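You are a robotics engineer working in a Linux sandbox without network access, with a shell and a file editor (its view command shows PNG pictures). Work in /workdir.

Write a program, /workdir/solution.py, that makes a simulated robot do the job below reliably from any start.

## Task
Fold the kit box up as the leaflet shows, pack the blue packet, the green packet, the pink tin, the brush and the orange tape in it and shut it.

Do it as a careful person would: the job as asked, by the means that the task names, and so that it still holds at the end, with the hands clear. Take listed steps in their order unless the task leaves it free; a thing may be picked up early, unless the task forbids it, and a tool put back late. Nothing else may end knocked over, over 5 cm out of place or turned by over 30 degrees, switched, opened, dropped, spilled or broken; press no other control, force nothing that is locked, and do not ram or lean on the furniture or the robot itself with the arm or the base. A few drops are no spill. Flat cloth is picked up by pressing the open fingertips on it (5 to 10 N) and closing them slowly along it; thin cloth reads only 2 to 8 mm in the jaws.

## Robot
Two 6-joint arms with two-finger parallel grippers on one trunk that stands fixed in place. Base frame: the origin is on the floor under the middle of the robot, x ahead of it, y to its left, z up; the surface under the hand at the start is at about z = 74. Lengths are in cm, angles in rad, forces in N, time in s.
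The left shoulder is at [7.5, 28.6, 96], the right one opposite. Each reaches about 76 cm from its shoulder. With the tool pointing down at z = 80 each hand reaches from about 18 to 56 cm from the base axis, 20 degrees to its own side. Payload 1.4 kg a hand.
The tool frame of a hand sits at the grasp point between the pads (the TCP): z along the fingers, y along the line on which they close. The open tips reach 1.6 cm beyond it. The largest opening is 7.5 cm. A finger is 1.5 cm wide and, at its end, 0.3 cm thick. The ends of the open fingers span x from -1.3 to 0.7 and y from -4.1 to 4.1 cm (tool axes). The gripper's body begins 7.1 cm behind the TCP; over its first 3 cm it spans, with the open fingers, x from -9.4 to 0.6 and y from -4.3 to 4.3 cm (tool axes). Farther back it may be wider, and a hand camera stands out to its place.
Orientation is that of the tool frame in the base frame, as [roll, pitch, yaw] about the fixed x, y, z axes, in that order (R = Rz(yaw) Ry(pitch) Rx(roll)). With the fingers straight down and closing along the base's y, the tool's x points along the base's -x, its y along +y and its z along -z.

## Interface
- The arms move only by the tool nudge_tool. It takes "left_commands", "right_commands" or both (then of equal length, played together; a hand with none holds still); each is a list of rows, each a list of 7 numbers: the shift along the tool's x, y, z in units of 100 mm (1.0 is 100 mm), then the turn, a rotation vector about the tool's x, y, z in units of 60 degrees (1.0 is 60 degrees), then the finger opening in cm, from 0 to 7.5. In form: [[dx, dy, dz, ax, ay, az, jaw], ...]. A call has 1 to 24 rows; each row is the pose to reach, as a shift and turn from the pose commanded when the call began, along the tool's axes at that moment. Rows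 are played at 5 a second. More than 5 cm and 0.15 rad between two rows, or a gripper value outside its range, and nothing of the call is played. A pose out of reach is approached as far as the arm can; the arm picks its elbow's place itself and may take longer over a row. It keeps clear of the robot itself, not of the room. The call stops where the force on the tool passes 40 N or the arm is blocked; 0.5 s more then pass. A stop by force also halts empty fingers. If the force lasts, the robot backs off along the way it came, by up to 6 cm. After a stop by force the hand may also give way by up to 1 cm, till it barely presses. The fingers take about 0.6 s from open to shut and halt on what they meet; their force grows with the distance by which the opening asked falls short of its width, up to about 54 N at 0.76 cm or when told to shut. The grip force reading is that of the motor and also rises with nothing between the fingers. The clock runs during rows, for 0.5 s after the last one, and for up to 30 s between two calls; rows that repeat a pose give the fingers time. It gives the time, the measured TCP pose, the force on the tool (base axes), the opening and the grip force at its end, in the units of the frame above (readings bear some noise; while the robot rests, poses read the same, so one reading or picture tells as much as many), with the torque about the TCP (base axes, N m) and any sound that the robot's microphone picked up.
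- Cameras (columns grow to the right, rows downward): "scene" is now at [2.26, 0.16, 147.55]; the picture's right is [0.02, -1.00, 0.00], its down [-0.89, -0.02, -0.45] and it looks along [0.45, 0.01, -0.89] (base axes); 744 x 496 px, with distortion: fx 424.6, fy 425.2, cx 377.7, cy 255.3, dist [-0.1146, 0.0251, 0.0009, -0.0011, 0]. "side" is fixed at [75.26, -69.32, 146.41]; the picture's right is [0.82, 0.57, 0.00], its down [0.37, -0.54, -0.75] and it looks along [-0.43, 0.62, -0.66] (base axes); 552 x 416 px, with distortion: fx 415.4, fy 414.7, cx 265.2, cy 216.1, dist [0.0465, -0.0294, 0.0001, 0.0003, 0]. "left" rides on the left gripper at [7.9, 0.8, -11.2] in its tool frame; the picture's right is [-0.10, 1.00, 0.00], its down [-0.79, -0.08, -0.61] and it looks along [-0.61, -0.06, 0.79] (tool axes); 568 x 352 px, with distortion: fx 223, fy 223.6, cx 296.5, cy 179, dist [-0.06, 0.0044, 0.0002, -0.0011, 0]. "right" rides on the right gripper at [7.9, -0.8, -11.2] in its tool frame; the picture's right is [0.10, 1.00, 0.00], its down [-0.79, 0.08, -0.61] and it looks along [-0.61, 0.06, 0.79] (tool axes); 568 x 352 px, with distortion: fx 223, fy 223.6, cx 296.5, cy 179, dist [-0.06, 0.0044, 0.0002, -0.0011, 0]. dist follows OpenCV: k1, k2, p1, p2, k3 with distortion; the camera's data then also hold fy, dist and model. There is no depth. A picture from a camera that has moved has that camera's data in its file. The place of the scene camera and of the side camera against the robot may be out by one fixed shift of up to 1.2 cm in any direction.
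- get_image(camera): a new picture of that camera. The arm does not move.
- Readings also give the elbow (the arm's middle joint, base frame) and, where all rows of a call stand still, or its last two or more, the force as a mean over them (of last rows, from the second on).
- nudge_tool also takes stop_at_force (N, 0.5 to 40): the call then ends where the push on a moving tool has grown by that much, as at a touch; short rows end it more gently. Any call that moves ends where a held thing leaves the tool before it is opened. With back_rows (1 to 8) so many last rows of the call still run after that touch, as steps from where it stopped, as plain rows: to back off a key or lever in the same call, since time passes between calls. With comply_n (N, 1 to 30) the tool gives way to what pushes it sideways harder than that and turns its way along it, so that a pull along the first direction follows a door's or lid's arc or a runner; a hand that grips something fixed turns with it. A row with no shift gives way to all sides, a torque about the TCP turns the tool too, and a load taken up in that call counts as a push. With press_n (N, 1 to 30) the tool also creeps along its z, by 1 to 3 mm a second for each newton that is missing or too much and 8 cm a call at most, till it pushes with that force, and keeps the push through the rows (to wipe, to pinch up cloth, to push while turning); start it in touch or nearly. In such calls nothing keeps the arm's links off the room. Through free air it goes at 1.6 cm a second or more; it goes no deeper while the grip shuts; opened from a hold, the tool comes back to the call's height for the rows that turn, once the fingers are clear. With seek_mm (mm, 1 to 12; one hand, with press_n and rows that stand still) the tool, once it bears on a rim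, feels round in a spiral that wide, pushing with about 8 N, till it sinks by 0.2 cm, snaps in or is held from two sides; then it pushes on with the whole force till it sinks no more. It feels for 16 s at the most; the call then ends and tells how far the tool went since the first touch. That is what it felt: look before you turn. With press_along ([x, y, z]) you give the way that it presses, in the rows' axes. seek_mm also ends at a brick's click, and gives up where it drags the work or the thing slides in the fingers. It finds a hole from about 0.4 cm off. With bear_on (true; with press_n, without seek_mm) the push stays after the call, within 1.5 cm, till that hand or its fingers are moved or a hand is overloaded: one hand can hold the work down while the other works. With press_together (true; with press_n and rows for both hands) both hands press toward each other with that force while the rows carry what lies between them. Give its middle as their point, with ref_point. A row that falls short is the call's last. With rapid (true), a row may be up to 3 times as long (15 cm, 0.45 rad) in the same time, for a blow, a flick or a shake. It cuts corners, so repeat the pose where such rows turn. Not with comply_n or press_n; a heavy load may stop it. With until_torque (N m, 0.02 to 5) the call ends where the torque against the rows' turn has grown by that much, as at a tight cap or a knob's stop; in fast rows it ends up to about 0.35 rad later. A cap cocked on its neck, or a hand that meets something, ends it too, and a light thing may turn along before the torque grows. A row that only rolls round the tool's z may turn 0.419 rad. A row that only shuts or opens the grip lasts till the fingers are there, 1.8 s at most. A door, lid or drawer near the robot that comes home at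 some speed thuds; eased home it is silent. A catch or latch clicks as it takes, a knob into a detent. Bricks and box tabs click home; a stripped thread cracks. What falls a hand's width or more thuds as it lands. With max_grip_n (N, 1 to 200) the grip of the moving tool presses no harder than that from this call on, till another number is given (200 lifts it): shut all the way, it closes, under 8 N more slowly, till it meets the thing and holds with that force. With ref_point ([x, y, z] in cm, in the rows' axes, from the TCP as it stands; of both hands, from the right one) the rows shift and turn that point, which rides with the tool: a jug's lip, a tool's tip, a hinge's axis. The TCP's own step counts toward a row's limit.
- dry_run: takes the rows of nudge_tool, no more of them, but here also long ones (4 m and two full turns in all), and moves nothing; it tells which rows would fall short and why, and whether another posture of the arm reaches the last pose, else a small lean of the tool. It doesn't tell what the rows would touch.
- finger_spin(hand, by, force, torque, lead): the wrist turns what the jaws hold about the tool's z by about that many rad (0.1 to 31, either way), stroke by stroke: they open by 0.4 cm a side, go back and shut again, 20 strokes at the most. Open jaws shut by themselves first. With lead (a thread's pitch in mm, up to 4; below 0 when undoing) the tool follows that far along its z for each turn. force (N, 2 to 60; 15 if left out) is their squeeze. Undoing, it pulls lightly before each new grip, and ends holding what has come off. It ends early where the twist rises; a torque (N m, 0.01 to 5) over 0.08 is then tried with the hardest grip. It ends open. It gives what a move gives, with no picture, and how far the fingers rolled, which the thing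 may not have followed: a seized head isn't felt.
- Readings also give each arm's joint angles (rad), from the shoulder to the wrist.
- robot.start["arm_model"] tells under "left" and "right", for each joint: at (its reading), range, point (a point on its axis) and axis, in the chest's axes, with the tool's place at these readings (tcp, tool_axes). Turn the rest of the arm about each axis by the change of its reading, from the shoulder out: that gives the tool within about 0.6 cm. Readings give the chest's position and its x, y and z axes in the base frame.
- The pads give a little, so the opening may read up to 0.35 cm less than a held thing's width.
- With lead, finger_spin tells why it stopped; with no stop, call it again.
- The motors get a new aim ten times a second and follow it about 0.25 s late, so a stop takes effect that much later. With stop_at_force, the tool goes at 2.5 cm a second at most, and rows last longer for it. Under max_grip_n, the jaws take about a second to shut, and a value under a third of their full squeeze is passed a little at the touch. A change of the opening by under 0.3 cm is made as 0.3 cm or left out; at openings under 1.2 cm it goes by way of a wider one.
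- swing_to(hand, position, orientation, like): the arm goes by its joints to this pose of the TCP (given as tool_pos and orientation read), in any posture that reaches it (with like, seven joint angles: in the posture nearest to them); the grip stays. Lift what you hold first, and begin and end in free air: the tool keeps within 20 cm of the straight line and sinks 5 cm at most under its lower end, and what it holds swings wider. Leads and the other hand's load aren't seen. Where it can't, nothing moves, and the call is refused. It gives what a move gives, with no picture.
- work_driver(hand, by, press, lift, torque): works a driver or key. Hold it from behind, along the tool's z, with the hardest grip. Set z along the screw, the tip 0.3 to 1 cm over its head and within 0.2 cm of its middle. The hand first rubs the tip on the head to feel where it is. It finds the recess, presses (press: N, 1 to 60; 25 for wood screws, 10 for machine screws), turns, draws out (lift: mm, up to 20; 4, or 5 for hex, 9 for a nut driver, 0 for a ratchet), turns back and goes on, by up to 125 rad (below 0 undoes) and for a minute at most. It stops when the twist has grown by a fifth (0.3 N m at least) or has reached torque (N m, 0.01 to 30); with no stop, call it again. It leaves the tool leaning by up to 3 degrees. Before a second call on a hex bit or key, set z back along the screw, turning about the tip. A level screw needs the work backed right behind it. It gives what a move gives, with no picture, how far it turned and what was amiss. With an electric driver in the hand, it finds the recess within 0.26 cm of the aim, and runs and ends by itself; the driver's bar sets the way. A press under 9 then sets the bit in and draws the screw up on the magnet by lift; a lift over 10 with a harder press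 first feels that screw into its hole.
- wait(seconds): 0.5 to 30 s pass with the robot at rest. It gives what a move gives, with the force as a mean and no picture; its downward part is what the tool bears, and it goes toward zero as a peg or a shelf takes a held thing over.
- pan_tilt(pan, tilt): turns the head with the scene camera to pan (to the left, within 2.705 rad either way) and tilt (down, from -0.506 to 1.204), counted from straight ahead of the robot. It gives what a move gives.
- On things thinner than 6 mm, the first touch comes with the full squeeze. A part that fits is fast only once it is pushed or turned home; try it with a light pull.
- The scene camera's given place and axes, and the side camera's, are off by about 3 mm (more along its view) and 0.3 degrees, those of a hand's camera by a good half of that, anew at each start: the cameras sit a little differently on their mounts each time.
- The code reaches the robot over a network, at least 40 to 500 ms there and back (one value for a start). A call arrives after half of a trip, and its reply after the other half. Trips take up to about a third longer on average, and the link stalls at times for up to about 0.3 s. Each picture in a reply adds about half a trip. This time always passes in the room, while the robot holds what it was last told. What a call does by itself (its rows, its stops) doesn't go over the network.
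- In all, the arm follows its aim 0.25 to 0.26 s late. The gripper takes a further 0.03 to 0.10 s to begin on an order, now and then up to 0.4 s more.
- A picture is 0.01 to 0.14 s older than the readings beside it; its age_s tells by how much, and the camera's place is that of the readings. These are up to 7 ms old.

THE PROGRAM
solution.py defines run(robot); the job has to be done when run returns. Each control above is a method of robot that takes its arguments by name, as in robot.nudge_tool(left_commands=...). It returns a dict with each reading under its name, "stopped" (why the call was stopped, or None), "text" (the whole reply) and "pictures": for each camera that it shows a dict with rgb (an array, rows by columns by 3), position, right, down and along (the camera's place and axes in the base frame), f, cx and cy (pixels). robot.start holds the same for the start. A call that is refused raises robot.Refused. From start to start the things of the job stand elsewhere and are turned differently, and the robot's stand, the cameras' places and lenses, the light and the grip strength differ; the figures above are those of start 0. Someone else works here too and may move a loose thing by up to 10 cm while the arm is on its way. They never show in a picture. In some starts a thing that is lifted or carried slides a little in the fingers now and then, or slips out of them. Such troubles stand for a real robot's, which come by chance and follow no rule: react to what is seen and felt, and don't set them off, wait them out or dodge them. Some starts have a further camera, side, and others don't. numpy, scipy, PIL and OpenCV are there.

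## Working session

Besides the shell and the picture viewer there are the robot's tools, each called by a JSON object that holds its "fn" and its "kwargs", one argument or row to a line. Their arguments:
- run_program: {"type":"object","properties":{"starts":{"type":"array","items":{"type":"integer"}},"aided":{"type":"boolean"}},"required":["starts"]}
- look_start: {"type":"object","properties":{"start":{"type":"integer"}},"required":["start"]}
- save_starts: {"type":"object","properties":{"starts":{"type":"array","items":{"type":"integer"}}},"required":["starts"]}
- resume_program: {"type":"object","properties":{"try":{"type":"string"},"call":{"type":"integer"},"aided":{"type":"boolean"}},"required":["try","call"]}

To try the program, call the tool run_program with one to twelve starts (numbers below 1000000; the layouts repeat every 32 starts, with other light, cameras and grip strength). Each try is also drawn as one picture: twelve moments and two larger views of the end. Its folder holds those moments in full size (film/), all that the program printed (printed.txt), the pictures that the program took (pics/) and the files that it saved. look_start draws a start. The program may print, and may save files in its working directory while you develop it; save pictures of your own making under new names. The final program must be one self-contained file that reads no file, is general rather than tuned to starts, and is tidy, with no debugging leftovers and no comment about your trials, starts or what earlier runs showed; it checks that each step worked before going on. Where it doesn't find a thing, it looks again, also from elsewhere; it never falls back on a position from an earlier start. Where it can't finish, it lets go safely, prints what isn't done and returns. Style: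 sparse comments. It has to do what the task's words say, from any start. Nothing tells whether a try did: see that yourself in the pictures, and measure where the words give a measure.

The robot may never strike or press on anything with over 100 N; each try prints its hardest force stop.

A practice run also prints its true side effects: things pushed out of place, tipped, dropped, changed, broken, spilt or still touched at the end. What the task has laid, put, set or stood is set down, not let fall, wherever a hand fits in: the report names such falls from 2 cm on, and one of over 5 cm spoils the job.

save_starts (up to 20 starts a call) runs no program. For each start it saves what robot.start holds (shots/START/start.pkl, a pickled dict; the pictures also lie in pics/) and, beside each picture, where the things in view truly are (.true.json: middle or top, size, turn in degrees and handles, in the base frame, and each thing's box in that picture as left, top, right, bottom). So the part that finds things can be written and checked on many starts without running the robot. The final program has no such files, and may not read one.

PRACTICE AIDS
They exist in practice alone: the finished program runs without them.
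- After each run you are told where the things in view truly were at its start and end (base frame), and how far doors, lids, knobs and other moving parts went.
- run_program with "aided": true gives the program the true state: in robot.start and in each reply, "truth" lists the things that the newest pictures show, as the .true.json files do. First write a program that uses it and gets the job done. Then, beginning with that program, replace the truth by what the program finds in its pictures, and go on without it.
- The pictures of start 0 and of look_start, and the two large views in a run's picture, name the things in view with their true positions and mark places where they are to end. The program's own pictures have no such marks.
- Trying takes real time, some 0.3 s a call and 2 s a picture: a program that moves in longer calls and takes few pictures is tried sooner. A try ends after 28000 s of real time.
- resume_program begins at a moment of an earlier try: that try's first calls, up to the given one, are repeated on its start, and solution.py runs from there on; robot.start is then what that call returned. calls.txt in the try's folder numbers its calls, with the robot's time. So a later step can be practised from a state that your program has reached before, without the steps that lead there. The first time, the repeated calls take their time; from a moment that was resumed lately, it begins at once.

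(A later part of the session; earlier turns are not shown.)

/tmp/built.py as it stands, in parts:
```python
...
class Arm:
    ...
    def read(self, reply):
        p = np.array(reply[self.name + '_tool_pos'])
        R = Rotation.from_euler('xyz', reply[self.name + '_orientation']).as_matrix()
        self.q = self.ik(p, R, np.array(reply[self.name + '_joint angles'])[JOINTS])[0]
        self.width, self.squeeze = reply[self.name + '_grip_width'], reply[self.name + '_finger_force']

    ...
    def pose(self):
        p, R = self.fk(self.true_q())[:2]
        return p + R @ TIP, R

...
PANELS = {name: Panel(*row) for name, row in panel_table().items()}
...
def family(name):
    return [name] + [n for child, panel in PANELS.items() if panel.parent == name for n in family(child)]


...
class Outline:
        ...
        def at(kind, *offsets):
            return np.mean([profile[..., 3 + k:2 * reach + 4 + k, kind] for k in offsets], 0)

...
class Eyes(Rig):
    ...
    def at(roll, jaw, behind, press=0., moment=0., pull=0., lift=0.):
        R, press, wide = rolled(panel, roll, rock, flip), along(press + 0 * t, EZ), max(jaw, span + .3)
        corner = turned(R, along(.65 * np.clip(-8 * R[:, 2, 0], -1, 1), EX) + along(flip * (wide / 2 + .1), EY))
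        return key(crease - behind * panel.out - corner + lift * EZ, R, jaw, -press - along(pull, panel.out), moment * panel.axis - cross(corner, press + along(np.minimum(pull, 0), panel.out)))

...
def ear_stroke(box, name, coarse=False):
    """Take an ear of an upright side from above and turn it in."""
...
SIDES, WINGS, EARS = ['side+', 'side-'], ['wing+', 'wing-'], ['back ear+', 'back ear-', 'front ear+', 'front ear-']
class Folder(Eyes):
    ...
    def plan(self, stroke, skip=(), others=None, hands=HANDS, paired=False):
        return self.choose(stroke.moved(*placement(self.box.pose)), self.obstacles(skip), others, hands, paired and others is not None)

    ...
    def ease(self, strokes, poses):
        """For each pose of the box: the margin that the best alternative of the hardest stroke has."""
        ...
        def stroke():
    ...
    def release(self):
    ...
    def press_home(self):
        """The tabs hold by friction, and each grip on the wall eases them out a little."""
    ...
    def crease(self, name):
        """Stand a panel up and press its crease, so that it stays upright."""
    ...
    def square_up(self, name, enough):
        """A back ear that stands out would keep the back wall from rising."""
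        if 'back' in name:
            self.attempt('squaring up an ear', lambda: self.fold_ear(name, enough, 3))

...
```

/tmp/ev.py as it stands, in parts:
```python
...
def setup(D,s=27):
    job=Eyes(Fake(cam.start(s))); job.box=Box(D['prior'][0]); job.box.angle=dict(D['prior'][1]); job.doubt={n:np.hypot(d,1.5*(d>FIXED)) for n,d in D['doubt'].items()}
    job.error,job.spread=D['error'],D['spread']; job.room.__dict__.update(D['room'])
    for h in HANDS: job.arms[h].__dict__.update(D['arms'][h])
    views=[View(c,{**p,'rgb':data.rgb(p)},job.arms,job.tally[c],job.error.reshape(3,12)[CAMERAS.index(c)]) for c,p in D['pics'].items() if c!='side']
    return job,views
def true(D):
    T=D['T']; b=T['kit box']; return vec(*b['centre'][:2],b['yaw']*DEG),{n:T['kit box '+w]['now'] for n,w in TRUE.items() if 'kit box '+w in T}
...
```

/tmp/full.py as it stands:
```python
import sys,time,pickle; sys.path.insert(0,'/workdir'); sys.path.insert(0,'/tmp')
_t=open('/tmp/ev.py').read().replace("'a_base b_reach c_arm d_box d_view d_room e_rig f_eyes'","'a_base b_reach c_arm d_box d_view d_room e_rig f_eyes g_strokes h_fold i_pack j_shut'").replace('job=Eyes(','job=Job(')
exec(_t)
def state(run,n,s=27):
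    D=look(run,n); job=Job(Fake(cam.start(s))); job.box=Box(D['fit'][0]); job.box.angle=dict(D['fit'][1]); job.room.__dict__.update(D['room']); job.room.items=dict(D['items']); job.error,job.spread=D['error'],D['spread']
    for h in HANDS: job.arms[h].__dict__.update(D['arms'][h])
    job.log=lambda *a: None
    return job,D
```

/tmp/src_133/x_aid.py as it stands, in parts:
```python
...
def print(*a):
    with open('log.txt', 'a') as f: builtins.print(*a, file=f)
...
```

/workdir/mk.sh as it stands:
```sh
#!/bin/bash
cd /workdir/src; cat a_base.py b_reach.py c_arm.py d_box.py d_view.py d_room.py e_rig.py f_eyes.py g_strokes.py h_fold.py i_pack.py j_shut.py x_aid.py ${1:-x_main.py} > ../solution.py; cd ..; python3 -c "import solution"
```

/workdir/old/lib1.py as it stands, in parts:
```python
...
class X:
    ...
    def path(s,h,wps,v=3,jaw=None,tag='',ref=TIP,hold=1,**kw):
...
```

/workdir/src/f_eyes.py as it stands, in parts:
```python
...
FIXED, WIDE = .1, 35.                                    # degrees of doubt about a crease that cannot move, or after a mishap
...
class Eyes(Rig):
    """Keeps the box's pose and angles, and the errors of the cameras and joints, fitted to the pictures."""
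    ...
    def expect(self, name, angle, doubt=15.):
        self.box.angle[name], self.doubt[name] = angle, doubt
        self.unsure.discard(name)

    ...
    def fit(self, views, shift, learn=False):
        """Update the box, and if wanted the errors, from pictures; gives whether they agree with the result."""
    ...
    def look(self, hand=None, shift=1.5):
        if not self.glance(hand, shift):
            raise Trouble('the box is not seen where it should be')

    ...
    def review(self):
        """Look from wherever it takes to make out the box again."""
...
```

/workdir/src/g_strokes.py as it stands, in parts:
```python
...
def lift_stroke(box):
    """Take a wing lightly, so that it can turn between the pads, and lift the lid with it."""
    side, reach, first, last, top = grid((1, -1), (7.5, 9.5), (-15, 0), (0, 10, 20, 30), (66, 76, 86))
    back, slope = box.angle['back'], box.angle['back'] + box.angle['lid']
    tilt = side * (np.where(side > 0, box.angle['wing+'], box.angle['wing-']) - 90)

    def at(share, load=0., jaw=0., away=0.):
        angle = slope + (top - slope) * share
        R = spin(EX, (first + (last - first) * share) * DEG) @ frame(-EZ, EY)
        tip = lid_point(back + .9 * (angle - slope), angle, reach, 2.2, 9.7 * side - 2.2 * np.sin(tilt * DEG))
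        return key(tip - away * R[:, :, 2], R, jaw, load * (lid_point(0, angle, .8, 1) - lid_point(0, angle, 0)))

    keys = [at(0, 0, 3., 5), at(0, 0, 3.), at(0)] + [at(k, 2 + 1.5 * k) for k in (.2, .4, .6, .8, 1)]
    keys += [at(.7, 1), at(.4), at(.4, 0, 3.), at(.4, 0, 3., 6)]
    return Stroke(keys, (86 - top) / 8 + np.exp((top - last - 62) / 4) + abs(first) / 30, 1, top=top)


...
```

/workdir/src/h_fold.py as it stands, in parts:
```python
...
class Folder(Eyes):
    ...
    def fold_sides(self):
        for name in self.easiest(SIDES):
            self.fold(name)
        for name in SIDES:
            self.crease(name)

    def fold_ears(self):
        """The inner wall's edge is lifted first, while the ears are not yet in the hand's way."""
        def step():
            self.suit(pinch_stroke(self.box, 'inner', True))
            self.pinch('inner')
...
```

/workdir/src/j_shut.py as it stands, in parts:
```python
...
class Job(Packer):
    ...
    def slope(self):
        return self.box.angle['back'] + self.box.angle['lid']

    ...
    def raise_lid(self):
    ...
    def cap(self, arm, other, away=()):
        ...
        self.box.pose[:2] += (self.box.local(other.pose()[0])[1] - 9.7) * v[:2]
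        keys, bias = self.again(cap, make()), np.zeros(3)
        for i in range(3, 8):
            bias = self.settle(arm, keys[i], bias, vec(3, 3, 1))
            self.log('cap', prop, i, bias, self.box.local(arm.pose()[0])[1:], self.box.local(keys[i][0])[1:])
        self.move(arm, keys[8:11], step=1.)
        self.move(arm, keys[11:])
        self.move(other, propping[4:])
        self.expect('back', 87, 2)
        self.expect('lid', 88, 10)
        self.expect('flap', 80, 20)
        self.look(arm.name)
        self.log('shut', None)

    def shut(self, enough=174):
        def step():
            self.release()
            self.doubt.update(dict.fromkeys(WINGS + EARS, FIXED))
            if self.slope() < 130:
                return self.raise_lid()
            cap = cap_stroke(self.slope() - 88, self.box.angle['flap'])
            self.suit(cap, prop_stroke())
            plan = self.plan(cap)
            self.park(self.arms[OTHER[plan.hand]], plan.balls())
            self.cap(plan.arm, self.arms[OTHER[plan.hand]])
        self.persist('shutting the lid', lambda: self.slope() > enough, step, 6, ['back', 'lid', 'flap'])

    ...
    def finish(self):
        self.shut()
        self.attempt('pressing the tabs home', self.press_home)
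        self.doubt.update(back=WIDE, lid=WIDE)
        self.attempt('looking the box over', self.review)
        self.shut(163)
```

View /workdir/v/a.png

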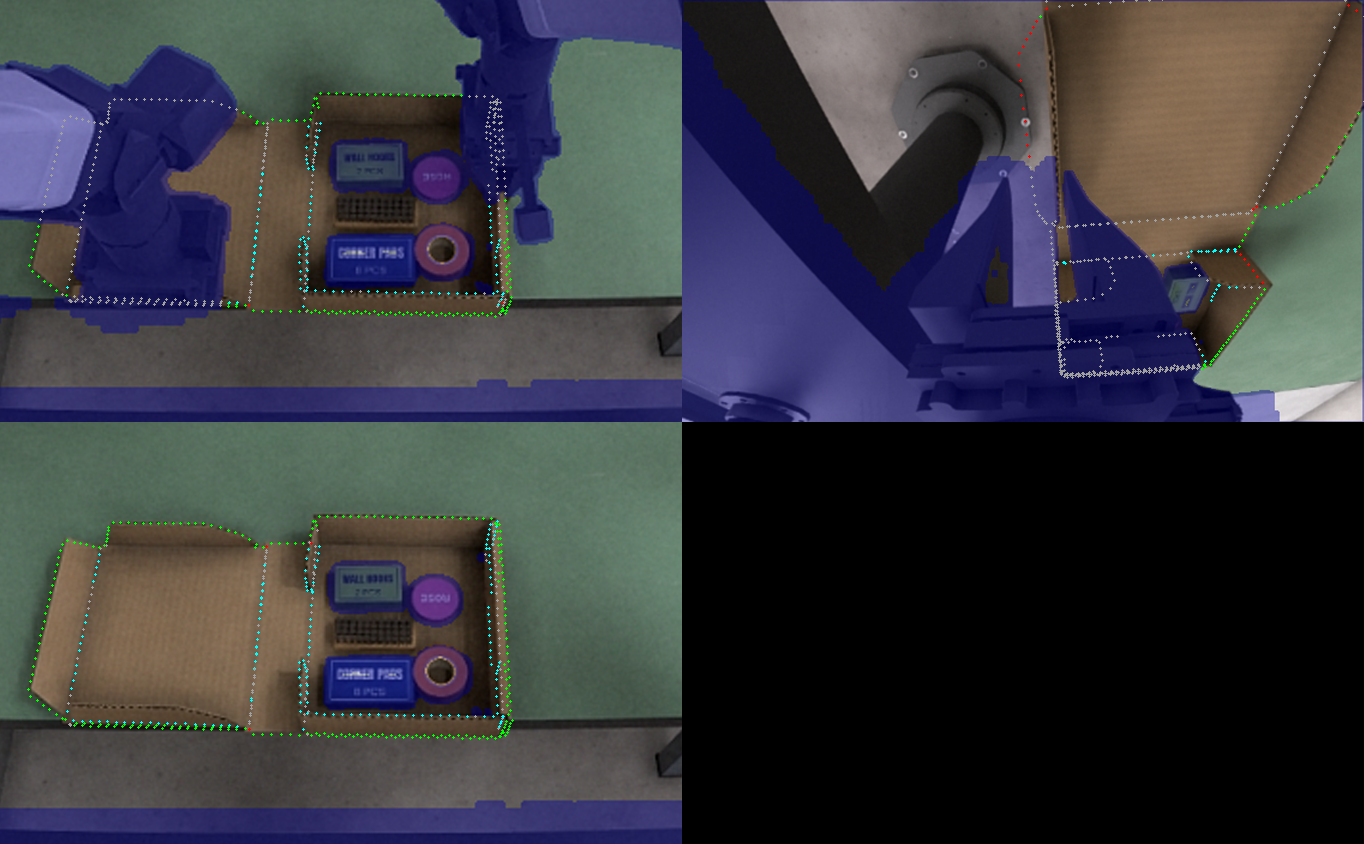

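```bash
cd /workdir; cat > /tmp/p4.py <<'E'
import sys; sys.path.append('/tmp'); from sub import *
J='/workdir/src/j_shut.py'
sub(H,'''            self.crease(name)
        for name in EARS:
            self.square_up(name, 77)
''','''            self.crease(name)
            self.expect(name, 91., FIXED)
        for name in EARS[:2]:
            self.square_up(name, 77)
            self.expect(name, 88., FIXED)
''')
sub(J,'''            self.release()
            self.doubt.update(dict.fromkeys(WINGS + EARS, FIXED))
            if self.slope() < 130:
                return self.raise_lid()
''','''            self.release()
            if self.slope() < 130:
                if self.failures:
                    self.press_home()
                return self.raise_lid()
''')
sub(J,'''        self.expect('back', 87, 2)
        self.expect('lid', 88, 10)
        self.expect('flap', 80, 20)
        self.look(arm.name)
''','''        self.expect('back', 87, 4)
        self.expect('lid', 92, 15)
        self.expect('flap', 85, 20)
        self.review()
''')
sub(J,"def shut(self, enough=174):","def shut(self, enough=169):")
sub(J,"self.shut(163)","self.shut(165)")
sub(G,'''    keys = [at(0, 0, 3., 5), at(0, 0, 3.), at(0)]''','''    keys = [at(0, 0, 4., 5), at(0, 0, 4.), at(0)]''')
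E
python3 /tmp/p4.py; sed -n '/def review/,/def find_blank/p' src/f_eyes.py; cat > /tmp/e9.py <<'E'
exec(open('/tmp/full.py').read())
import glob
Eyes.log=lambda *a:None
for d in sorted(glob.glob('/workdir/runs/1[23]*')):
    run=d.split('/')[-1]
    try: L=look(run,0)
    except Exception as e: continue
    for n,D in L.items():
        if 'kit box' not in D['T'] or len(D['pics'])>1 or 'scene' not in D['pics']: continue
        T=true(D)[1]
        if T.get('lid',0)>55 and T.get('back',0)>45:
            job,views=setup(D); job.box.angle.update(back=87,lid=92,flap=85,**dict.fromkeys(WINGS,91)); job.doubt.update(back=4.3,lid=15,flap=20)
            ok=job.fit(views,6); print(run,n,ok,' '.join('%s %.0f/%.0f'%(k,job.box.angle[k],T.get(k,-99)) for k in ('back','lid','flap')), round(job.box.angle['back']+job.box.angle['lid']))
E
python3 /tmp/e9.py
```

```text
    def review(self):
        """Look from wherever it takes to make out the box again."""
        self.stand_back()
        if self.glance(shift=6):
            return
        self.doubt = {name: WIDE if doubt > FIXED else doubt for name, doubt in self.doubt.items()}
        for arm in self.arms.values():
            self.viewpoint(arm, vec(self.box.pose[0] - 6, self.box.pose[1] + 10 * arm.side, TABLE + 18))
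            if self.glance(arm.name, 4):
                return

    def find_blank(self):
133_start64 671 True back 84/88 lid 93/94 flap 65/86 176
133_start67 799 True back 84/88 lid 93/94 flap 68/86 177
133_start69 852 True back 84/87 lid 92/91 flap 67/88 176
133_start69 862 True back 84/87 lid 92/92 flap 66/87 177
133_start72 769 True back 84/88 lid 92/94 flap 68/86 176
133_start74 803 True back 84/88 lid 93/94 flap 64/86 176
133_start75 674 True back 83/88 lid 93/94 flap 63/86 176
133_start76 841 True back 90/89 lid 86/93 flap 64/85 176
133_start77 702 True back 84/88 lid 92/92 flap 68/87 176
133_start82 702 True back 84/88 lid 93/93 flap 64/86 176
```

```bash
cd /workdir; sed -i 's/def shut(self, enough=169)/def shut(self, enough=172)/; s/self.shut(165)/self.shut(170)/' src/j_shut.py; ./mk.sh; cat > /tmp/e10.py <<'E'
exec(open('/tmp/full.py').read())
job,D=state('133_start79',max(n for n in look('133_start79',0) if n<235))
for name in EARS:
    for a in (-35,50,76,82):
        job.box.angle[name]=a; s=ear_stroke(job.box,name); c=ear_stroke(job.box,name,True)
        p=job.plan(s,family(PANELS[name].parent)); print(name,a,len(c.cost),'ease %.1f'%job.ease([c],job.box.pose[None])[0],p.hand,p.stroke.top,'%.1f %.1f'%(p.margin,p.score))
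print(job.box.pose)
E
python3 /tmp/e10.py
```

```text
back ear+ -35 20 ease -3.1 left [159.8] -3.1 48.3
back ear+ 50 13 ease -0.7 left [147.] 0.6 3.9
back ear+ 76 12 ease -0.7 left [159.] -0.7 28.9
back ear+ 82 12 ease -0.7 left [159.] -0.7 28.9
back ear- -35 20 ease 2.2 left [170.] 2.0 0.7
back ear- 50 13 ease 4.7 left [170.] 4.3 0.0
back ear- 76 12 ease 4.7 left [170.] 4.3 0.0
back ear- 82 12 ease 4.7 left [170.] 4.3 0.0
front ear+ -35 20 ease 4.4 right [147.] 1.7 3.1
front ear+ 50 13 ease -2.5 right [146.2] 1.7 3.2
front ear+ 76 12 ease -3.3 left [159.] -2.3 36.9
front ear+ 82 12 ease -3.1 left [159.] -2.2 35.5
front ear- -35 20 ease -2.6 right [100.] -2.2 43.7
front ear- 50 13 ease 4.7 left [170.] 3.6 0.1
front ear- 76 12 ease 4.8 right [170.] 4.5 0.0
front ear- 82 12 ease 4.8 right [170.] 4.5 0.0
[38.96  0.56 -0.44]
```

{"fn": "run_program", "kwargs": {
  "starts": [84,86,88,90,91,92,93,94,95,97,111,115],
  "aided": true
}}

```text
start 84: the program ran to its end; ended at 1800 s after 792 calls; force stops 0; side effects: none; picture: runs/134_start84/film.png
truly, at the start (base frame, cm): kit box middle [50.6, -3.9, 74.1], turned 19.0 degrees; blue packet middle [44.5, -31.5, 74.9], turned -136.0 degrees; kit box inside top [50.5, -3.8, 74.3], turned 19.0 degrees; green packet middle [58.8, -40.7, 74.9], turned 97.0 degrees; pink tin middle [61.9, -27.0, 74.8], turned -106.0 degrees; brush middle [38.6, 37.3, 74.9], turned 53.0 degrees; orange tape middle [65.7, 25.1, 74.9], turned 80.0 degrees; kit box left front ear middle [42.3, -19.1, 74.1], turned to -0.0 degrees (shut 90.0, open 0.0); kit box left side middle [38.5, -8.0, 74.1], turned to 0.0 degrees (shut 90.0, open 0.0); kit box front wall middle [54.3, -15.0, 74.1], turned to -0.0 degrees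 (shut 90.0, open 0.0); kit box wall top middle [55.2, -17.8, 74.1], turned to -0.0 degrees (shut 90.0, open 0.0); kit box left back ear middle [34.8, 3.1, 74.1], turned to 0.0 degrees (shut 90.0, open 0.0); kit box inner wall middle [56.1, -20.5, 74.1], turned to -0.0 degrees (shut 90.0, open 0.0); kit box lid flap middle [39.8, 28.0, 74.1], turned to 0.0 degrees (shut 90.0, open 0.0); kit box back wall middle [46.8, 7.2, 74.1], turned to -0.0 degrees (shut 90.0, open 0.0); kit box right front ear middle [66.3, -11.0, 74.1], turned to -0.0 degrees (shut 90.0, open 0.0)
truly, at the end (base frame, cm): kit box middle [48.3, 7.1, 74.1], turned 168.0 degrees; blue packet middle [51.5, 2.6, 75.2], turned -103.0 degrees; kit box inside top [48.3, 6.9, 74.3], turned 168.0 degrees; green packet middle [41.9, 4.0, 75.2], turned -104.0 degrees; pink tin middle [45.3, 11.3, 75.1], turned -108.0 degrees; brush middle [46.6, 3.7, 75.2], turned 77.0 degrees; orange tape middle [51.9, 9.4, 75.2], turned -6.0 degrees; kit box right front ear middle [43.1, 17.3, 76.7], turned to 89.6 degrees (shut 90.0, open 0.0); kit box right side middle [38.4, 9.2, 76.7], turned to 89.6 degrees (shut 90.0, open 0.0); kit box right lid wing middle [38.7, 8.7, 76.9], turned to 88.7 degrees (shut 90.0, open 0.0); kit box wall top middle [50.2, 15.7, 79.3], turned to 89.9 degrees (shut 90.0, open 0.0); kit box front wall middle [50.2, 16.1, 76.7], turned to 89.5 degrees (shut 90.0, open 0.0); kit box inner wall middle [50.1, 15.4, 76.7], turned to 90.6 degrees (shut 90.0, open 0.0); kit box lid flap middle [50.0, 15.0, 76.5], turned to 83.9 degrees (shut 90.0, open 0.0)
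truly, parts that move: kit box left front ear turns from 90 (shut) to 0 (open) degrees: -0 at the start, -41.2 to 154 on the way, 89.6 at the end; kit box left side turns from 90 (shut) to 0 (open) degrees: 0 at the start, 0 to 151.3 on the way, 89.6 at the end; kit box front wall turns from 90 (shut) to 0 (open) degrees: -0 at the start, -0.7 to 90.9 on the way, 89.5 at the end; kit box wall top turns from 90 (shut) to 0 (open) degrees: -0 at the start, -1.7 to 89.9 on the way, 89.9 at the end; kit box left back ear turns from 90 (shut) to 0 (open) degrees: 0 at the start, -41.1 to 166.5 on the way, 89.8 at the end; kit box inner wall turns from 90 (shut) to 0 (open) degrees: -0 at the start, -0.3 to 122.4 on the way, 90.6 at the end; kit box lid flap turns from 90 (shut) to 0 (open) degrees: 0 at the start, 0 to 122.6 on the way, 83.9 at the end; kit box back wall turns from 90 (shut) to 0 (open) degrees: -0 at the start, -2.8 to 90.5 on the way, 87.7 at the end

start 86: the program ran to its end; ended at 1510 s after 777 calls; force stops 1, the hardest at 40 N; side effects: none; picture: runs/134_start86/film.png
truly, at the start (base frame, cm): kit box middle [46.0, -13.7, 74.1], turned -20.0 degrees; blue packet middle [37.3, -50.1, 74.9], turned -148.0 degrees; kit box inside top [46.0, -13.6, 74.3], turned -20.0 degrees; green packet middle [58.0, -46.4, 74.9], turned 2.0 degrees; pink tin middle [47.7, -47.8, 74.8], turned 32.0 degrees; brush middle [48.7, 35.7, 74.9], turned 133.0 degrees; orange tape middle [40.0, 32.8, 74.9], turned 117.0 degrees; kit box left lid wing middle [43.1, 12.1, 74.1], turned to 0.0 degrees (shut 90.0, open 0.0); kit box inner wall middle [39.9, -30.1, 74.1], turned to -0.0 degrees (shut 90.0, open 0.0); kit box wall top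 middle [40.9, -27.4, 74.1], turned to -0.0 degrees (shut 90.0, open 0.0); kit box lid flap middle [57.7, 17.8, 74.1], turned to 0.0 degrees (shut 90.0, open 0.0); kit box left front ear middle [29.9, -20.3, 74.1], turned to -0.0 degrees (shut 90.0, open 0.0); kit box front wall middle [41.9, -24.7, 74.1], turned to -0.0 degrees (shut 90.0, open 0.0); kit box left back ear middle [38.1, 1.6, 74.1], turned to 0.0 degrees (shut 90.0, open 0.0)
truly, at the end (base frame, cm): kit box middle [40.1, -10.4, 74.1], turned -1.0 degrees; kit box inside top [40.1, -10.2, 74.3], turned -1.0 degrees; green packet middle [44.9, -7.5, 75.2], turned 91.0 degrees; pink tin middle [43.3, -13.6, 75.1], turned 136.0 degrees; brush middle [39.6, -6.8, 75.2], turned 89.0 degrees; orange tape middle [35.9, -14.1, 76.1], turned 43.0 degrees; kit box left front ear middle [32.8, -19.1, 76.7], turned to 89.6 degrees (shut 90.0, open 0.0); kit box wall top middle [40.0, -19.2, 79.3], turned to 88.7 degrees (shut 90.0, open 0.0); kit box front wall middle [40.0, -19.6, 76.7], turned to 89.5 degrees (shut 90.0, open 0.0); kit box inner wall middle [40.0, -18.9, 76.8], turned to 91.8 degrees (shut 90.0, open 0.0); kit box lid flap middle [40.0, -18.5, 76.6], turned to 84.2 degrees (shut 90.0, open 0.0); kit box left side middle [29.9, -10.3, 76.7], turned to 89.6 degrees (shut 90.0, open 0.0); kit box left lid wing middle [30.4, -9.8, 77.0], turned to 89.7 degrees (shut 90.0, open 0.0); kit box right front ear middle [47.2, -19.3, 76.7], turned to 89.6 degrees (shut 90.0, open 0.0); kit box lid middle [40.1, -9.7, 79.0], turned to 94.1 degrees (shut 90.0, open 0.0)
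truly, parts that move: kit box left lid wing turns from 90 (shut) to 0 (open) degrees: 0 at the start, 0 to 172 on the way, 89.7 at the end; kit box inner wall turns from 90 (shut) to 0 (open) degrees: -0 at the start, -0.1 to 122.3 on the way, 91.8 at the end; kit box wall top turns from 90 (shut) to 0 (open) degrees: -0 at the start, -4.8 to 88.7 on the way, 88.7 at the end; kit box lid flap turns from 90 (shut) to 0 (open) degrees: 0 at the start, 0 to 119.4 on the way, 84.2 at the end; kit box left front ear turns from 90 (shut) to 0 (open) degrees: -0 at the start, -42.9 to 167.7 on the way, 89.6 at the end; kit box front wall turns from 90 (shut) to 0 (open) degrees: -0 at the start, -3.2 to 91 on the way, 89.5 at the end; kit box left back ear turns from 90 (shut) to 0 (open) degrees: 0 at the start, -42.9 to 167.8 on the way, 89.9 at the end; kit box right front ear turns from 90 (shut) to 0 (open) degrees: -0 at the start, -43.7 to 162.2 on the way, 89.6 at the end

start 88: the program ran to its end; ended at 1554 s after 825 calls; force stops 4, the hardest at 40 N; side effects: none; picture: runs/134_start88/film.png
truly, at the start (base frame, cm): kit box middle [34.5, -12.3, 74.1], turned 24.0 degrees; blue packet middle [35.1, -49.8, 74.9], turned 178.0 degrees; kit box inside top [34.4, -12.1, 74.3], turned 24.0 degrees; green packet middle [50.8, -38.7, 74.9], turned 68.0 degrees; pink tin middle [43.2, -40.0, 74.8], turned -71.0 degrees; brush middle [45.1, 23.2, 74.9], turned -89.0 degrees; orange tape middle [25.0, 33.9, 74.9], turned 19.0 degrees; kit box lid flap middle [20.6, 18.4, 74.1], turned to 0.0 degrees (shut 90.0, open 0.0); kit box right lid wing middle [35.6, 13.7, 74.1], turned to 0.0 degrees (shut 90.0, open 0.0); kit box lid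 middle [25.1, 8.6, 74.1], turned to -0.0 degrees (shut 90.0, open 0.0); clamp bar middle [50.0, -79.0, 74.5], turned 0.0 degrees; kit box left front ear middle [27.8, -28.2, 74.1], turned to -0.0 degrees (shut 90.0, open 0.0); kit box right back ear middle [41.3, 3.6, 74.1], turned to 0.0 degrees (shut 90.0, open 0.0); kit box inner wall middle [41.7, -28.2, 74.1], turned to -0.0 degrees (shut 90.0, open 0.0); kit box left lid wing middle [14.3, 4.1, 74.1], turned to 0.0 degrees (shut 90.0, open 0.0); purple swatch middle [41.0, -96.0, 74.4], turned -90.0 degrees
truly, at the end (base frame, cm): kit box middle [36.7, -21.5, 74.1], turned -5.0 degrees; blue packet middle [31.4, -16.5, 75.2], turned -95.0 degrees; kit box inside top [36.7, -21.3, 74.3], turned -5.0 degrees; green packet middle [41.8, -17.6, 75.2], turned 85.0 degrees; pink tin middle [39.7, -24.1, 75.1], turned 6.0 degrees; brush middle [36.5, -16.8, 75.2], turned -96.0 degrees; orange tape middle [32.5, -23.9, 75.2], turned -115.0 degrees; kit box left front ear middle [28.7, -29.7, 76.7], turned to 89.6 degrees (shut 90.0, open 0.0); kit box wall top middle [35.9, -30.3, 79.3], turned to 90.4 degrees (shut 90.0, open 0.0); kit box front wall middle [35.9, -30.7, 76.7], turned to 89.5 degrees (shut 90.0, open 0.0); kit box inner wall middle [35.9, -30.0, 76.7], turned to 90.1 degrees (shut 90.0, open 0.0); kit box lid flap middle [36.0, -29.5, 76.5], turned to 83.8 degrees (shut 90.0, open 0.0); kit box left side middle [26.6, -20.6, 76.7], turned to 89.6 degrees (shut 90.0, open 0.0); kit box left lid wing middle [27.0, -20.2, 76.9], turned to 88.4 degrees (shut 90.0, open 0.0); kit box right front ear middle [43.1, -31.0, 76.7], turned to 89.6 degrees (shut 90.0, open 0.0); kit box lid middle [36.7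, -20.8, 78.9], turned to 94.5 degrees (shut 90.0, open 0.0)
truly, parts that move: kit box lid flap turns from 90 (shut) to 0 (open) degrees: 0 at the start, 0 to 118.1 on the way, 83.8 at the end; kit box right lid wing turns from 90 (shut) to 0 (open) degrees: 0 at the start, 0 to 172 on the way, 91.6 at the end; kit box lid turns from 90 (shut) to 0 (open) degrees: -0 at the start, -0.2 to 94.5 on the way, 94.5 at the end; kit box left front ear turns from 90 (shut) to 0 (open) degrees: -0 at the start, -46.2 to 167.3 on the way, 89.6 at the end; kit box right back ear turns from 90 (shut) to 0 (open) degrees: 0 at the start, -40.2 to 168.5 on the way, 89.7 at the end; kit box inner wall turns from 90 (shut) to 0 (open) degrees: -0 at the start, -0.3 to 124.6 on the way, 90.1 at the end; kit box left lid wing turns from 90 (shut) to 0 (open) degrees: 0 at the start, 0 to 172 on the way, 88.4 at the end; kit box wall top turns from 90 (shut) to 0 (open) degrees: -0 at the start, -1.5 to 90.4 on the way, 90.4 at the end

start 90: the program ran to its end; ended at 1653 s after 779 calls; force stops 0; side effects: none; picture: runs/134_start90/film.png
truly, at the start (base frame, cm): kit box middle [45.2, -9.2, 74.1], turned 1.0 degrees; blue packet middle [34.6, -35.9, 74.9], turned -77.0 degrees; kit box inside top [45.2, -9.0, 74.3], turned 1.0 degrees; green packet middle [45.2, -47.8, 74.9], turned 29.0 degrees; pink tin middle [48.6, -38.7, 74.8], turned 44.0 degrees; brush middle [37.7, 34.7, 74.9], turned -91.0 degrees; orange tape middle [65.9, 20.7, 74.9], turned -64.0 degrees; kit box left front ear middle [32.8, -21.2, 74.1], turned to -0.0 degrees (shut 90.0, open 0.0); kit box left back ear middle [32.2, 2.2, 74.1], turned to 0.0 degrees (shut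 90.0, open 0.0); kit box left lid wing middle [33.0, 13.8, 74.1], turned to 0.0 degrees (shut 90.0, open 0.0); kit box wall top middle [45.6, -23.8, 74.1], turned to -0.0 degrees (shut 90.0, open 0.0); kit box inner wall middle [45.7, -26.6, 74.1], turned to -0.0 degrees (shut 90.0, open 0.0); kit box front wall middle [45.5, -20.9, 74.1], turned to -0.0 degrees (shut 90.0, open 0.0); kit box left side middle [32.5, -9.5, 74.1], turned to 0.0 degrees (shut 90.0, open 0.0); kit box back wall middle [44.9, 2.5, 74.1], turned to -0.0 degrees (shut 90.0, open 0.0); kit box lid middle [44.7, 13.7, 74.1], turned to 0.0 degrees (shut 90.0, open 0.0)
truly, at the end (base frame, cm): kit box middle [45.4, -8.4, 74.1], turned 8.0 degrees; blue packet middle [39.4, -5.5, 75.2], turned 99.0 degrees; kit box inside top [45.3, -8.2, 74.3], turned 8.0 degrees; green packet middle [49.4, -3.8, 75.2], turned -82.0 degrees; pink tin middle [48.9, -10.8, 75.1], turned 145.0 degrees; brush middle [44.7, -4.7, 75.2], turned 98.0 degrees; orange tape middle [42.0, -11.9, 75.2], turned -133.0 degrees; kit box left front ear middle [39.5, -18.2, 76.7], turned to 89.6 degrees (shut 90.0, open 0.0); kit box wall top middle [46.7, -17.1, 79.3], turned to 89.2 degrees (shut 90.0, open 0.0); kit box front wall middle [46.7, -17.5, 76.7], turned to 89.5 degrees (shut 90.0, open 0.0); kit box inner wall middle [46.6, -16.8, 76.8], turned to 91.1 degrees (shut 90.0, open 0.0); kit box left side middle [35.3, -9.9, 76.7], turned to 89.6 degrees (shut 90.0, open 0.0); kit box lid flap middle [46.6, -16.4, 76.5], turned to 84.0 degrees (shut 90.0, open 0.0); kit box left lid wing middle [35.7, -9.4, 76.9], turned to 89.5 degrees (shut 90.0, open 0.0); kit box left back ear middle [36.8, -0.7, 76.7], turned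 to 89.5 degrees (shut 90.0, open 0.0)
truly, parts that move: kit box left front ear turns from 90 (shut) to 0 (open) degrees: -0 at the start, -49.6 to 167.5 on the way, 89.6 at the end; kit box left back ear turns from 90 (shut) to 0 (open) degrees: 0 at the start, -49.6 to 167.4 on the way, 89.5 at the end; kit box left lid wing turns from 90 (shut) to 0 (open) degrees: 0 at the start, 0 to 172 on the way, 89.5 at the end; kit box wall top turns from 90 (shut) to 0 (open) degrees: -0 at the start, -1.6 to 89.4 on the way, 89.2 at the end; kit box inner wall turns from 90 (shut) to 0 (open) degrees: -0 at the start, -0.3 to 122.4 on the way, 91.1 at the end; kit box front wall turns from 90 (shut) to 0 (open) degrees: -0 at the start, -0.7 to 91.4 on the way, 89.5 at the end; kit box left side turns from 90 (shut) to 0 (open) degrees: 0 at the start, 0 to 153.8 on the way, 89.6 at the end; kit box back wall turns from 90 (shut) to 0 (open) degrees: -0 at the start, -1.5 to 90.5 on the way, 87.7 at the end

start 91: the program ran to its end; ended at 1845 s after 786 calls; force stops 0; side effects: none; picture: runs/134_start91/film.png
truly, at the start (base frame, cm): kit box middle [44.3, -5.6, 74.1], turned 5.0 degrees; blue packet middle [36.0, -42.2, 74.9], turned -77.0 degrees; kit box inside top [44.3, -5.4, 74.3], turned 5.0 degrees; green packet middle [52.5, -47.4, 74.9], turned 61.0 degrees; pink tin middle [57.8, -34.0, 74.8], turned 19.0 degrees; brush middle [42.0, 37.0, 74.9], turned -46.0 degrees; orange tape middle [62.8, 32.6, 74.9], turned -150.0 degrees; kit box left front ear middle [32.6, -18.3, 74.1], turned to -0.0 degrees (shut 90.0, open 0.0); kit box wall top middle [45.4, -20.1, 74.1], turned to -0.0 degrees (shut 90.0, open 0.0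); kit box inner wall middle [45.7, -23.0, 74.1], turned to -0.0 degrees (shut 90.0, open 0.0); kit box front wall middle [45.2, -17.2, 74.1], turned to -0.0 degrees (shut 90.0, open 0.0); kit box left side middle [31.6, -6.6, 74.1], turned to 0.0 degrees (shut 90.0, open 0.0); kit box lid flap middle [41.6, 28.0, 74.1], turned to 0.0 degrees (shut 90.0, open 0.0); kit box right front ear middle [57.9, -16.3, 74.1], turned to -0.0 degrees (shut 90.0, open 0.0); kit box left back ear middle [30.7, 5.1, 74.1], turned to 0.0 degrees (shut 90.0, open 0.0); kit box right side middle [57.0, -4.6, 74.1], turned to 0.0 degrees (shut 90.0, open 0.0)
truly, at the end (base frame, cm): kit box middle [46.1, -6.4, 74.1], turned 8.0 degrees; blue packet middle [39.3, -3.3, 75.2], turned 104.0 degrees; kit box inside top [46.1, -6.2, 74.3], turned 8.0 degrees; green packet middle [50.2, -2.2, 75.2], turned 98.0 degrees; pink tin middle [49.5, -9.0, 75.1], turned 95.0 degrees; brush middle [45.1, -2.4, 75.2], turned -82.0 degrees; orange tape middle [41.7, -10.6, 75.2], turned 119.0 degrees; kit box left front ear middle [40.3, -16.1, 76.6], turned to 89.6 degrees (shut 90.0, open 0.0); kit box wall top middle [47.3, -15.1, 79.3], turned to 89.4 degrees (shut 90.0, open 0.0); kit box front wall middle [47.4, -15.4, 76.7], turned to 89.5 degrees (shut 90.0, open 0.0); kit box inner wall middle [47.3, -14.8, 76.7], turned to 91.1 degrees (shut 90.0, open 0.0); kit box left side middle [36.1, -7.8, 76.7], turned to 91.3 degrees (shut 90.0, open 0.0); kit box lid flap middle [47.2, -14.3, 76.5], turned to 83.9 degrees (shut 90.0, open 0.0); kit box left lid wing middle [36.4, -7.3, 76.9], turned to 89.7 degrees (shut 90.0, open 0.0)
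truly, parts that move: kit box left front ear turns from 90 (shut) to 0 (open) degrees: -0 at the start, -20.6 to 168.9 on the way, 89.6 at the end; kit box wall top turns from 90 (shut) to 0 (open) degrees: -0 at the start, -1.7 to 89.4 on the way, 89.4 at the end; kit box inner wall turns from 90 (shut) to 0 (open) degrees: -0 at the start, -0.2 to 122.6 on the way, 91.1 at the end; kit box front wall turns from 90 (shut) to 0 (open) degrees: -0 at the start, -0.7 to 91.7 on the way, 89.5 at the end; kit box left side turns from 90 (shut) to 0 (open) degrees: 0 at the start, 0 to 146.8 on the way, 91.3 at the end; kit box lid flap turns from 90 (shut) to 0 (open) degrees: 0 at the start, 0 to 121.2 on the way, 83.9 at the end; kit box right front ear turns from 90 (shut) to 0 (open) degrees: -0 at the start, -22.2 to 162.9 on the way, 89.6 at the end; kit box left back ear turns from 90 (shut) to 0 (open) degrees: 0 at the start, -20.7 to 169.5 on the way, 89.5 at the end

start 92: the program ran to its end; ended at 1355 s after 688 calls; force stops 0; side effects: none; picture: runs/134_start92/film.png
truly, at the start (base frame, cm): kit box middle [40.6, -6.8, 74.1], turned -5.0 degrees; blue packet middle [69.1, -23.1, 74.9], turned 122.0 degrees; kit box inside top [40.6, -6.6, 74.3], turned -5.0 degrees; green packet middle [37.5, -47.3, 74.9], turned -149.0 degrees; pink tin middle [35.6, -39.2, 74.8], turned 13.0 degrees; brush middle [43.2, 41.1, 74.9], turned 91.0 degrees; orange tape middle [51.2, 31.7, 74.9], turned -87.0 degrees; kit box wall top middle [39.5, -21.3, 74.1], turned to -0.0 degrees (shut 90.0, open 0.0); kit box front wall middle [39.7, -18.4, 74.1], turned to -0.0 degrees (shut 90.0, open 0.0); kit box inner wall middle [39.2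, -24.2, 74.1], turned to -0.0 degrees (shut 90.0, open 0.0); kit box left front ear middle [27.0, -17.5, 74.1], turned to -0.0 degrees (shut 90.0, open 0.0); kit box left back ear middle [28.9, 5.9, 74.1], turned to 0.0 degrees (shut 90.0, open 0.0); kit box left lid wing middle [30.8, 17.4, 74.1], turned to 0.0 degrees (shut 90.0, open 0.0); kit box back wall middle [41.5, 4.9, 74.1], turned to -0.0 degrees (shut 90.0, open 0.0); kit box left side middle [27.9, -5.7, 74.1], turned to 0.0 degrees (shut 90.0, open 0.0); kit box lid middle [42.4, 16.1, 74.1], turned to 0.0 degrees (shut 90.0, open 0.0)
truly, at the end (base frame, cm): kit box middle [34.5, -7.1, 74.1], turned -11.0 degrees; blue packet middle [29.6, -3.0, 75.2], turned -100.0 degrees; kit box inside top [34.6, -7.0, 74.3], turned -11.0 degrees; green packet middle [39.5, -4.2, 75.2], turned -101.0 degrees; pink tin middle [37.0, -11.0, 75.1], turned 108.0 degrees; brush middle [34.8, -3.4, 75.2], turned -102.0 degrees; kit box wall top middle [32.9, -15.8, 79.3], turned to 87.6 degrees (shut 90.0, open 0.0); kit box left front ear middle [25.7, -14.4, 76.7], turned to 89.6 degrees (shut 90.0, open 0.0); kit box front wall middle [32.8, -16.1, 76.7], turned to 89.5 degrees (shut 90.0, open 0.0); kit box inner wall middle [32.9, -15.5, 76.8], turned to 92.9 degrees (shut 90.0, open 0.0); kit box lid flap middle [33.0, -15.1, 76.5], turned to 83.8 degrees (shut 90.0, open 0.0); kit box right front ear middle [40.0, -17.2, 76.7], turned to 89.6 degrees (shut 90.0, open 0.0); kit box lid middle [34.7, -6.4, 78.9], turned to 94.5 degrees (shut 90.0, open 0.0); kit box left side middle [24.6, -5.2, 76.7], turned to 89.6 degrees (shut 90.0, open 0.0); kit box left lid wing middle [25.1, -4.8, 76.9], turned to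 89.9 degrees (shut 90.0, open 0.0); kit box left back ear middle [29.1, 2.9, 76.7], turned to 89.5 degrees (shut 90.0, open 0.0)
truly, parts that move: kit box wall top turns from 90 (shut) to 0 (open) degrees: -0 at the start, -2.2 to 89.2 on the way, 87.6 at the end; kit box front wall turns from 90 (shut) to 0 (open) degrees: -0 at the start, -1 to 91.8 on the way, 89.5 at the end; kit box inner wall turns from 90 (shut) to 0 (open) degrees: -0 at the start, -0 to 122.5 on the way, 92.9 at the end; kit box left front ear turns from 90 (shut) to 0 (open) degrees: -0 at the start, -14.9 to 169.5 on the way, 89.6 at the end; kit box left back ear turns from 90 (shut) to 0 (open) degrees: 0 at the start, -14.9 to 167.8 on the way, 89.5 at the end; kit box left lid wing turns from 90 (shut) to 0 (open) degrees: 0 at the start, 0 to 172 on the way, 89.9 at the end; kit box back wall turns from 90 (shut) to 0 (open) degrees: -0 at the start, -1 to 90.5 on the way, 87.7 at the end; kit box left side turns from 90 (shut) to 0 (open) degrees: 0 at the start, 0 to 144.7 on the way, 89.6 at the end

start 93: the program ran to its end; ended at 499 s after 277 calls; force stops 3, the hardest at 40 N; side effects: none; picture: runs/134_start93/film.png
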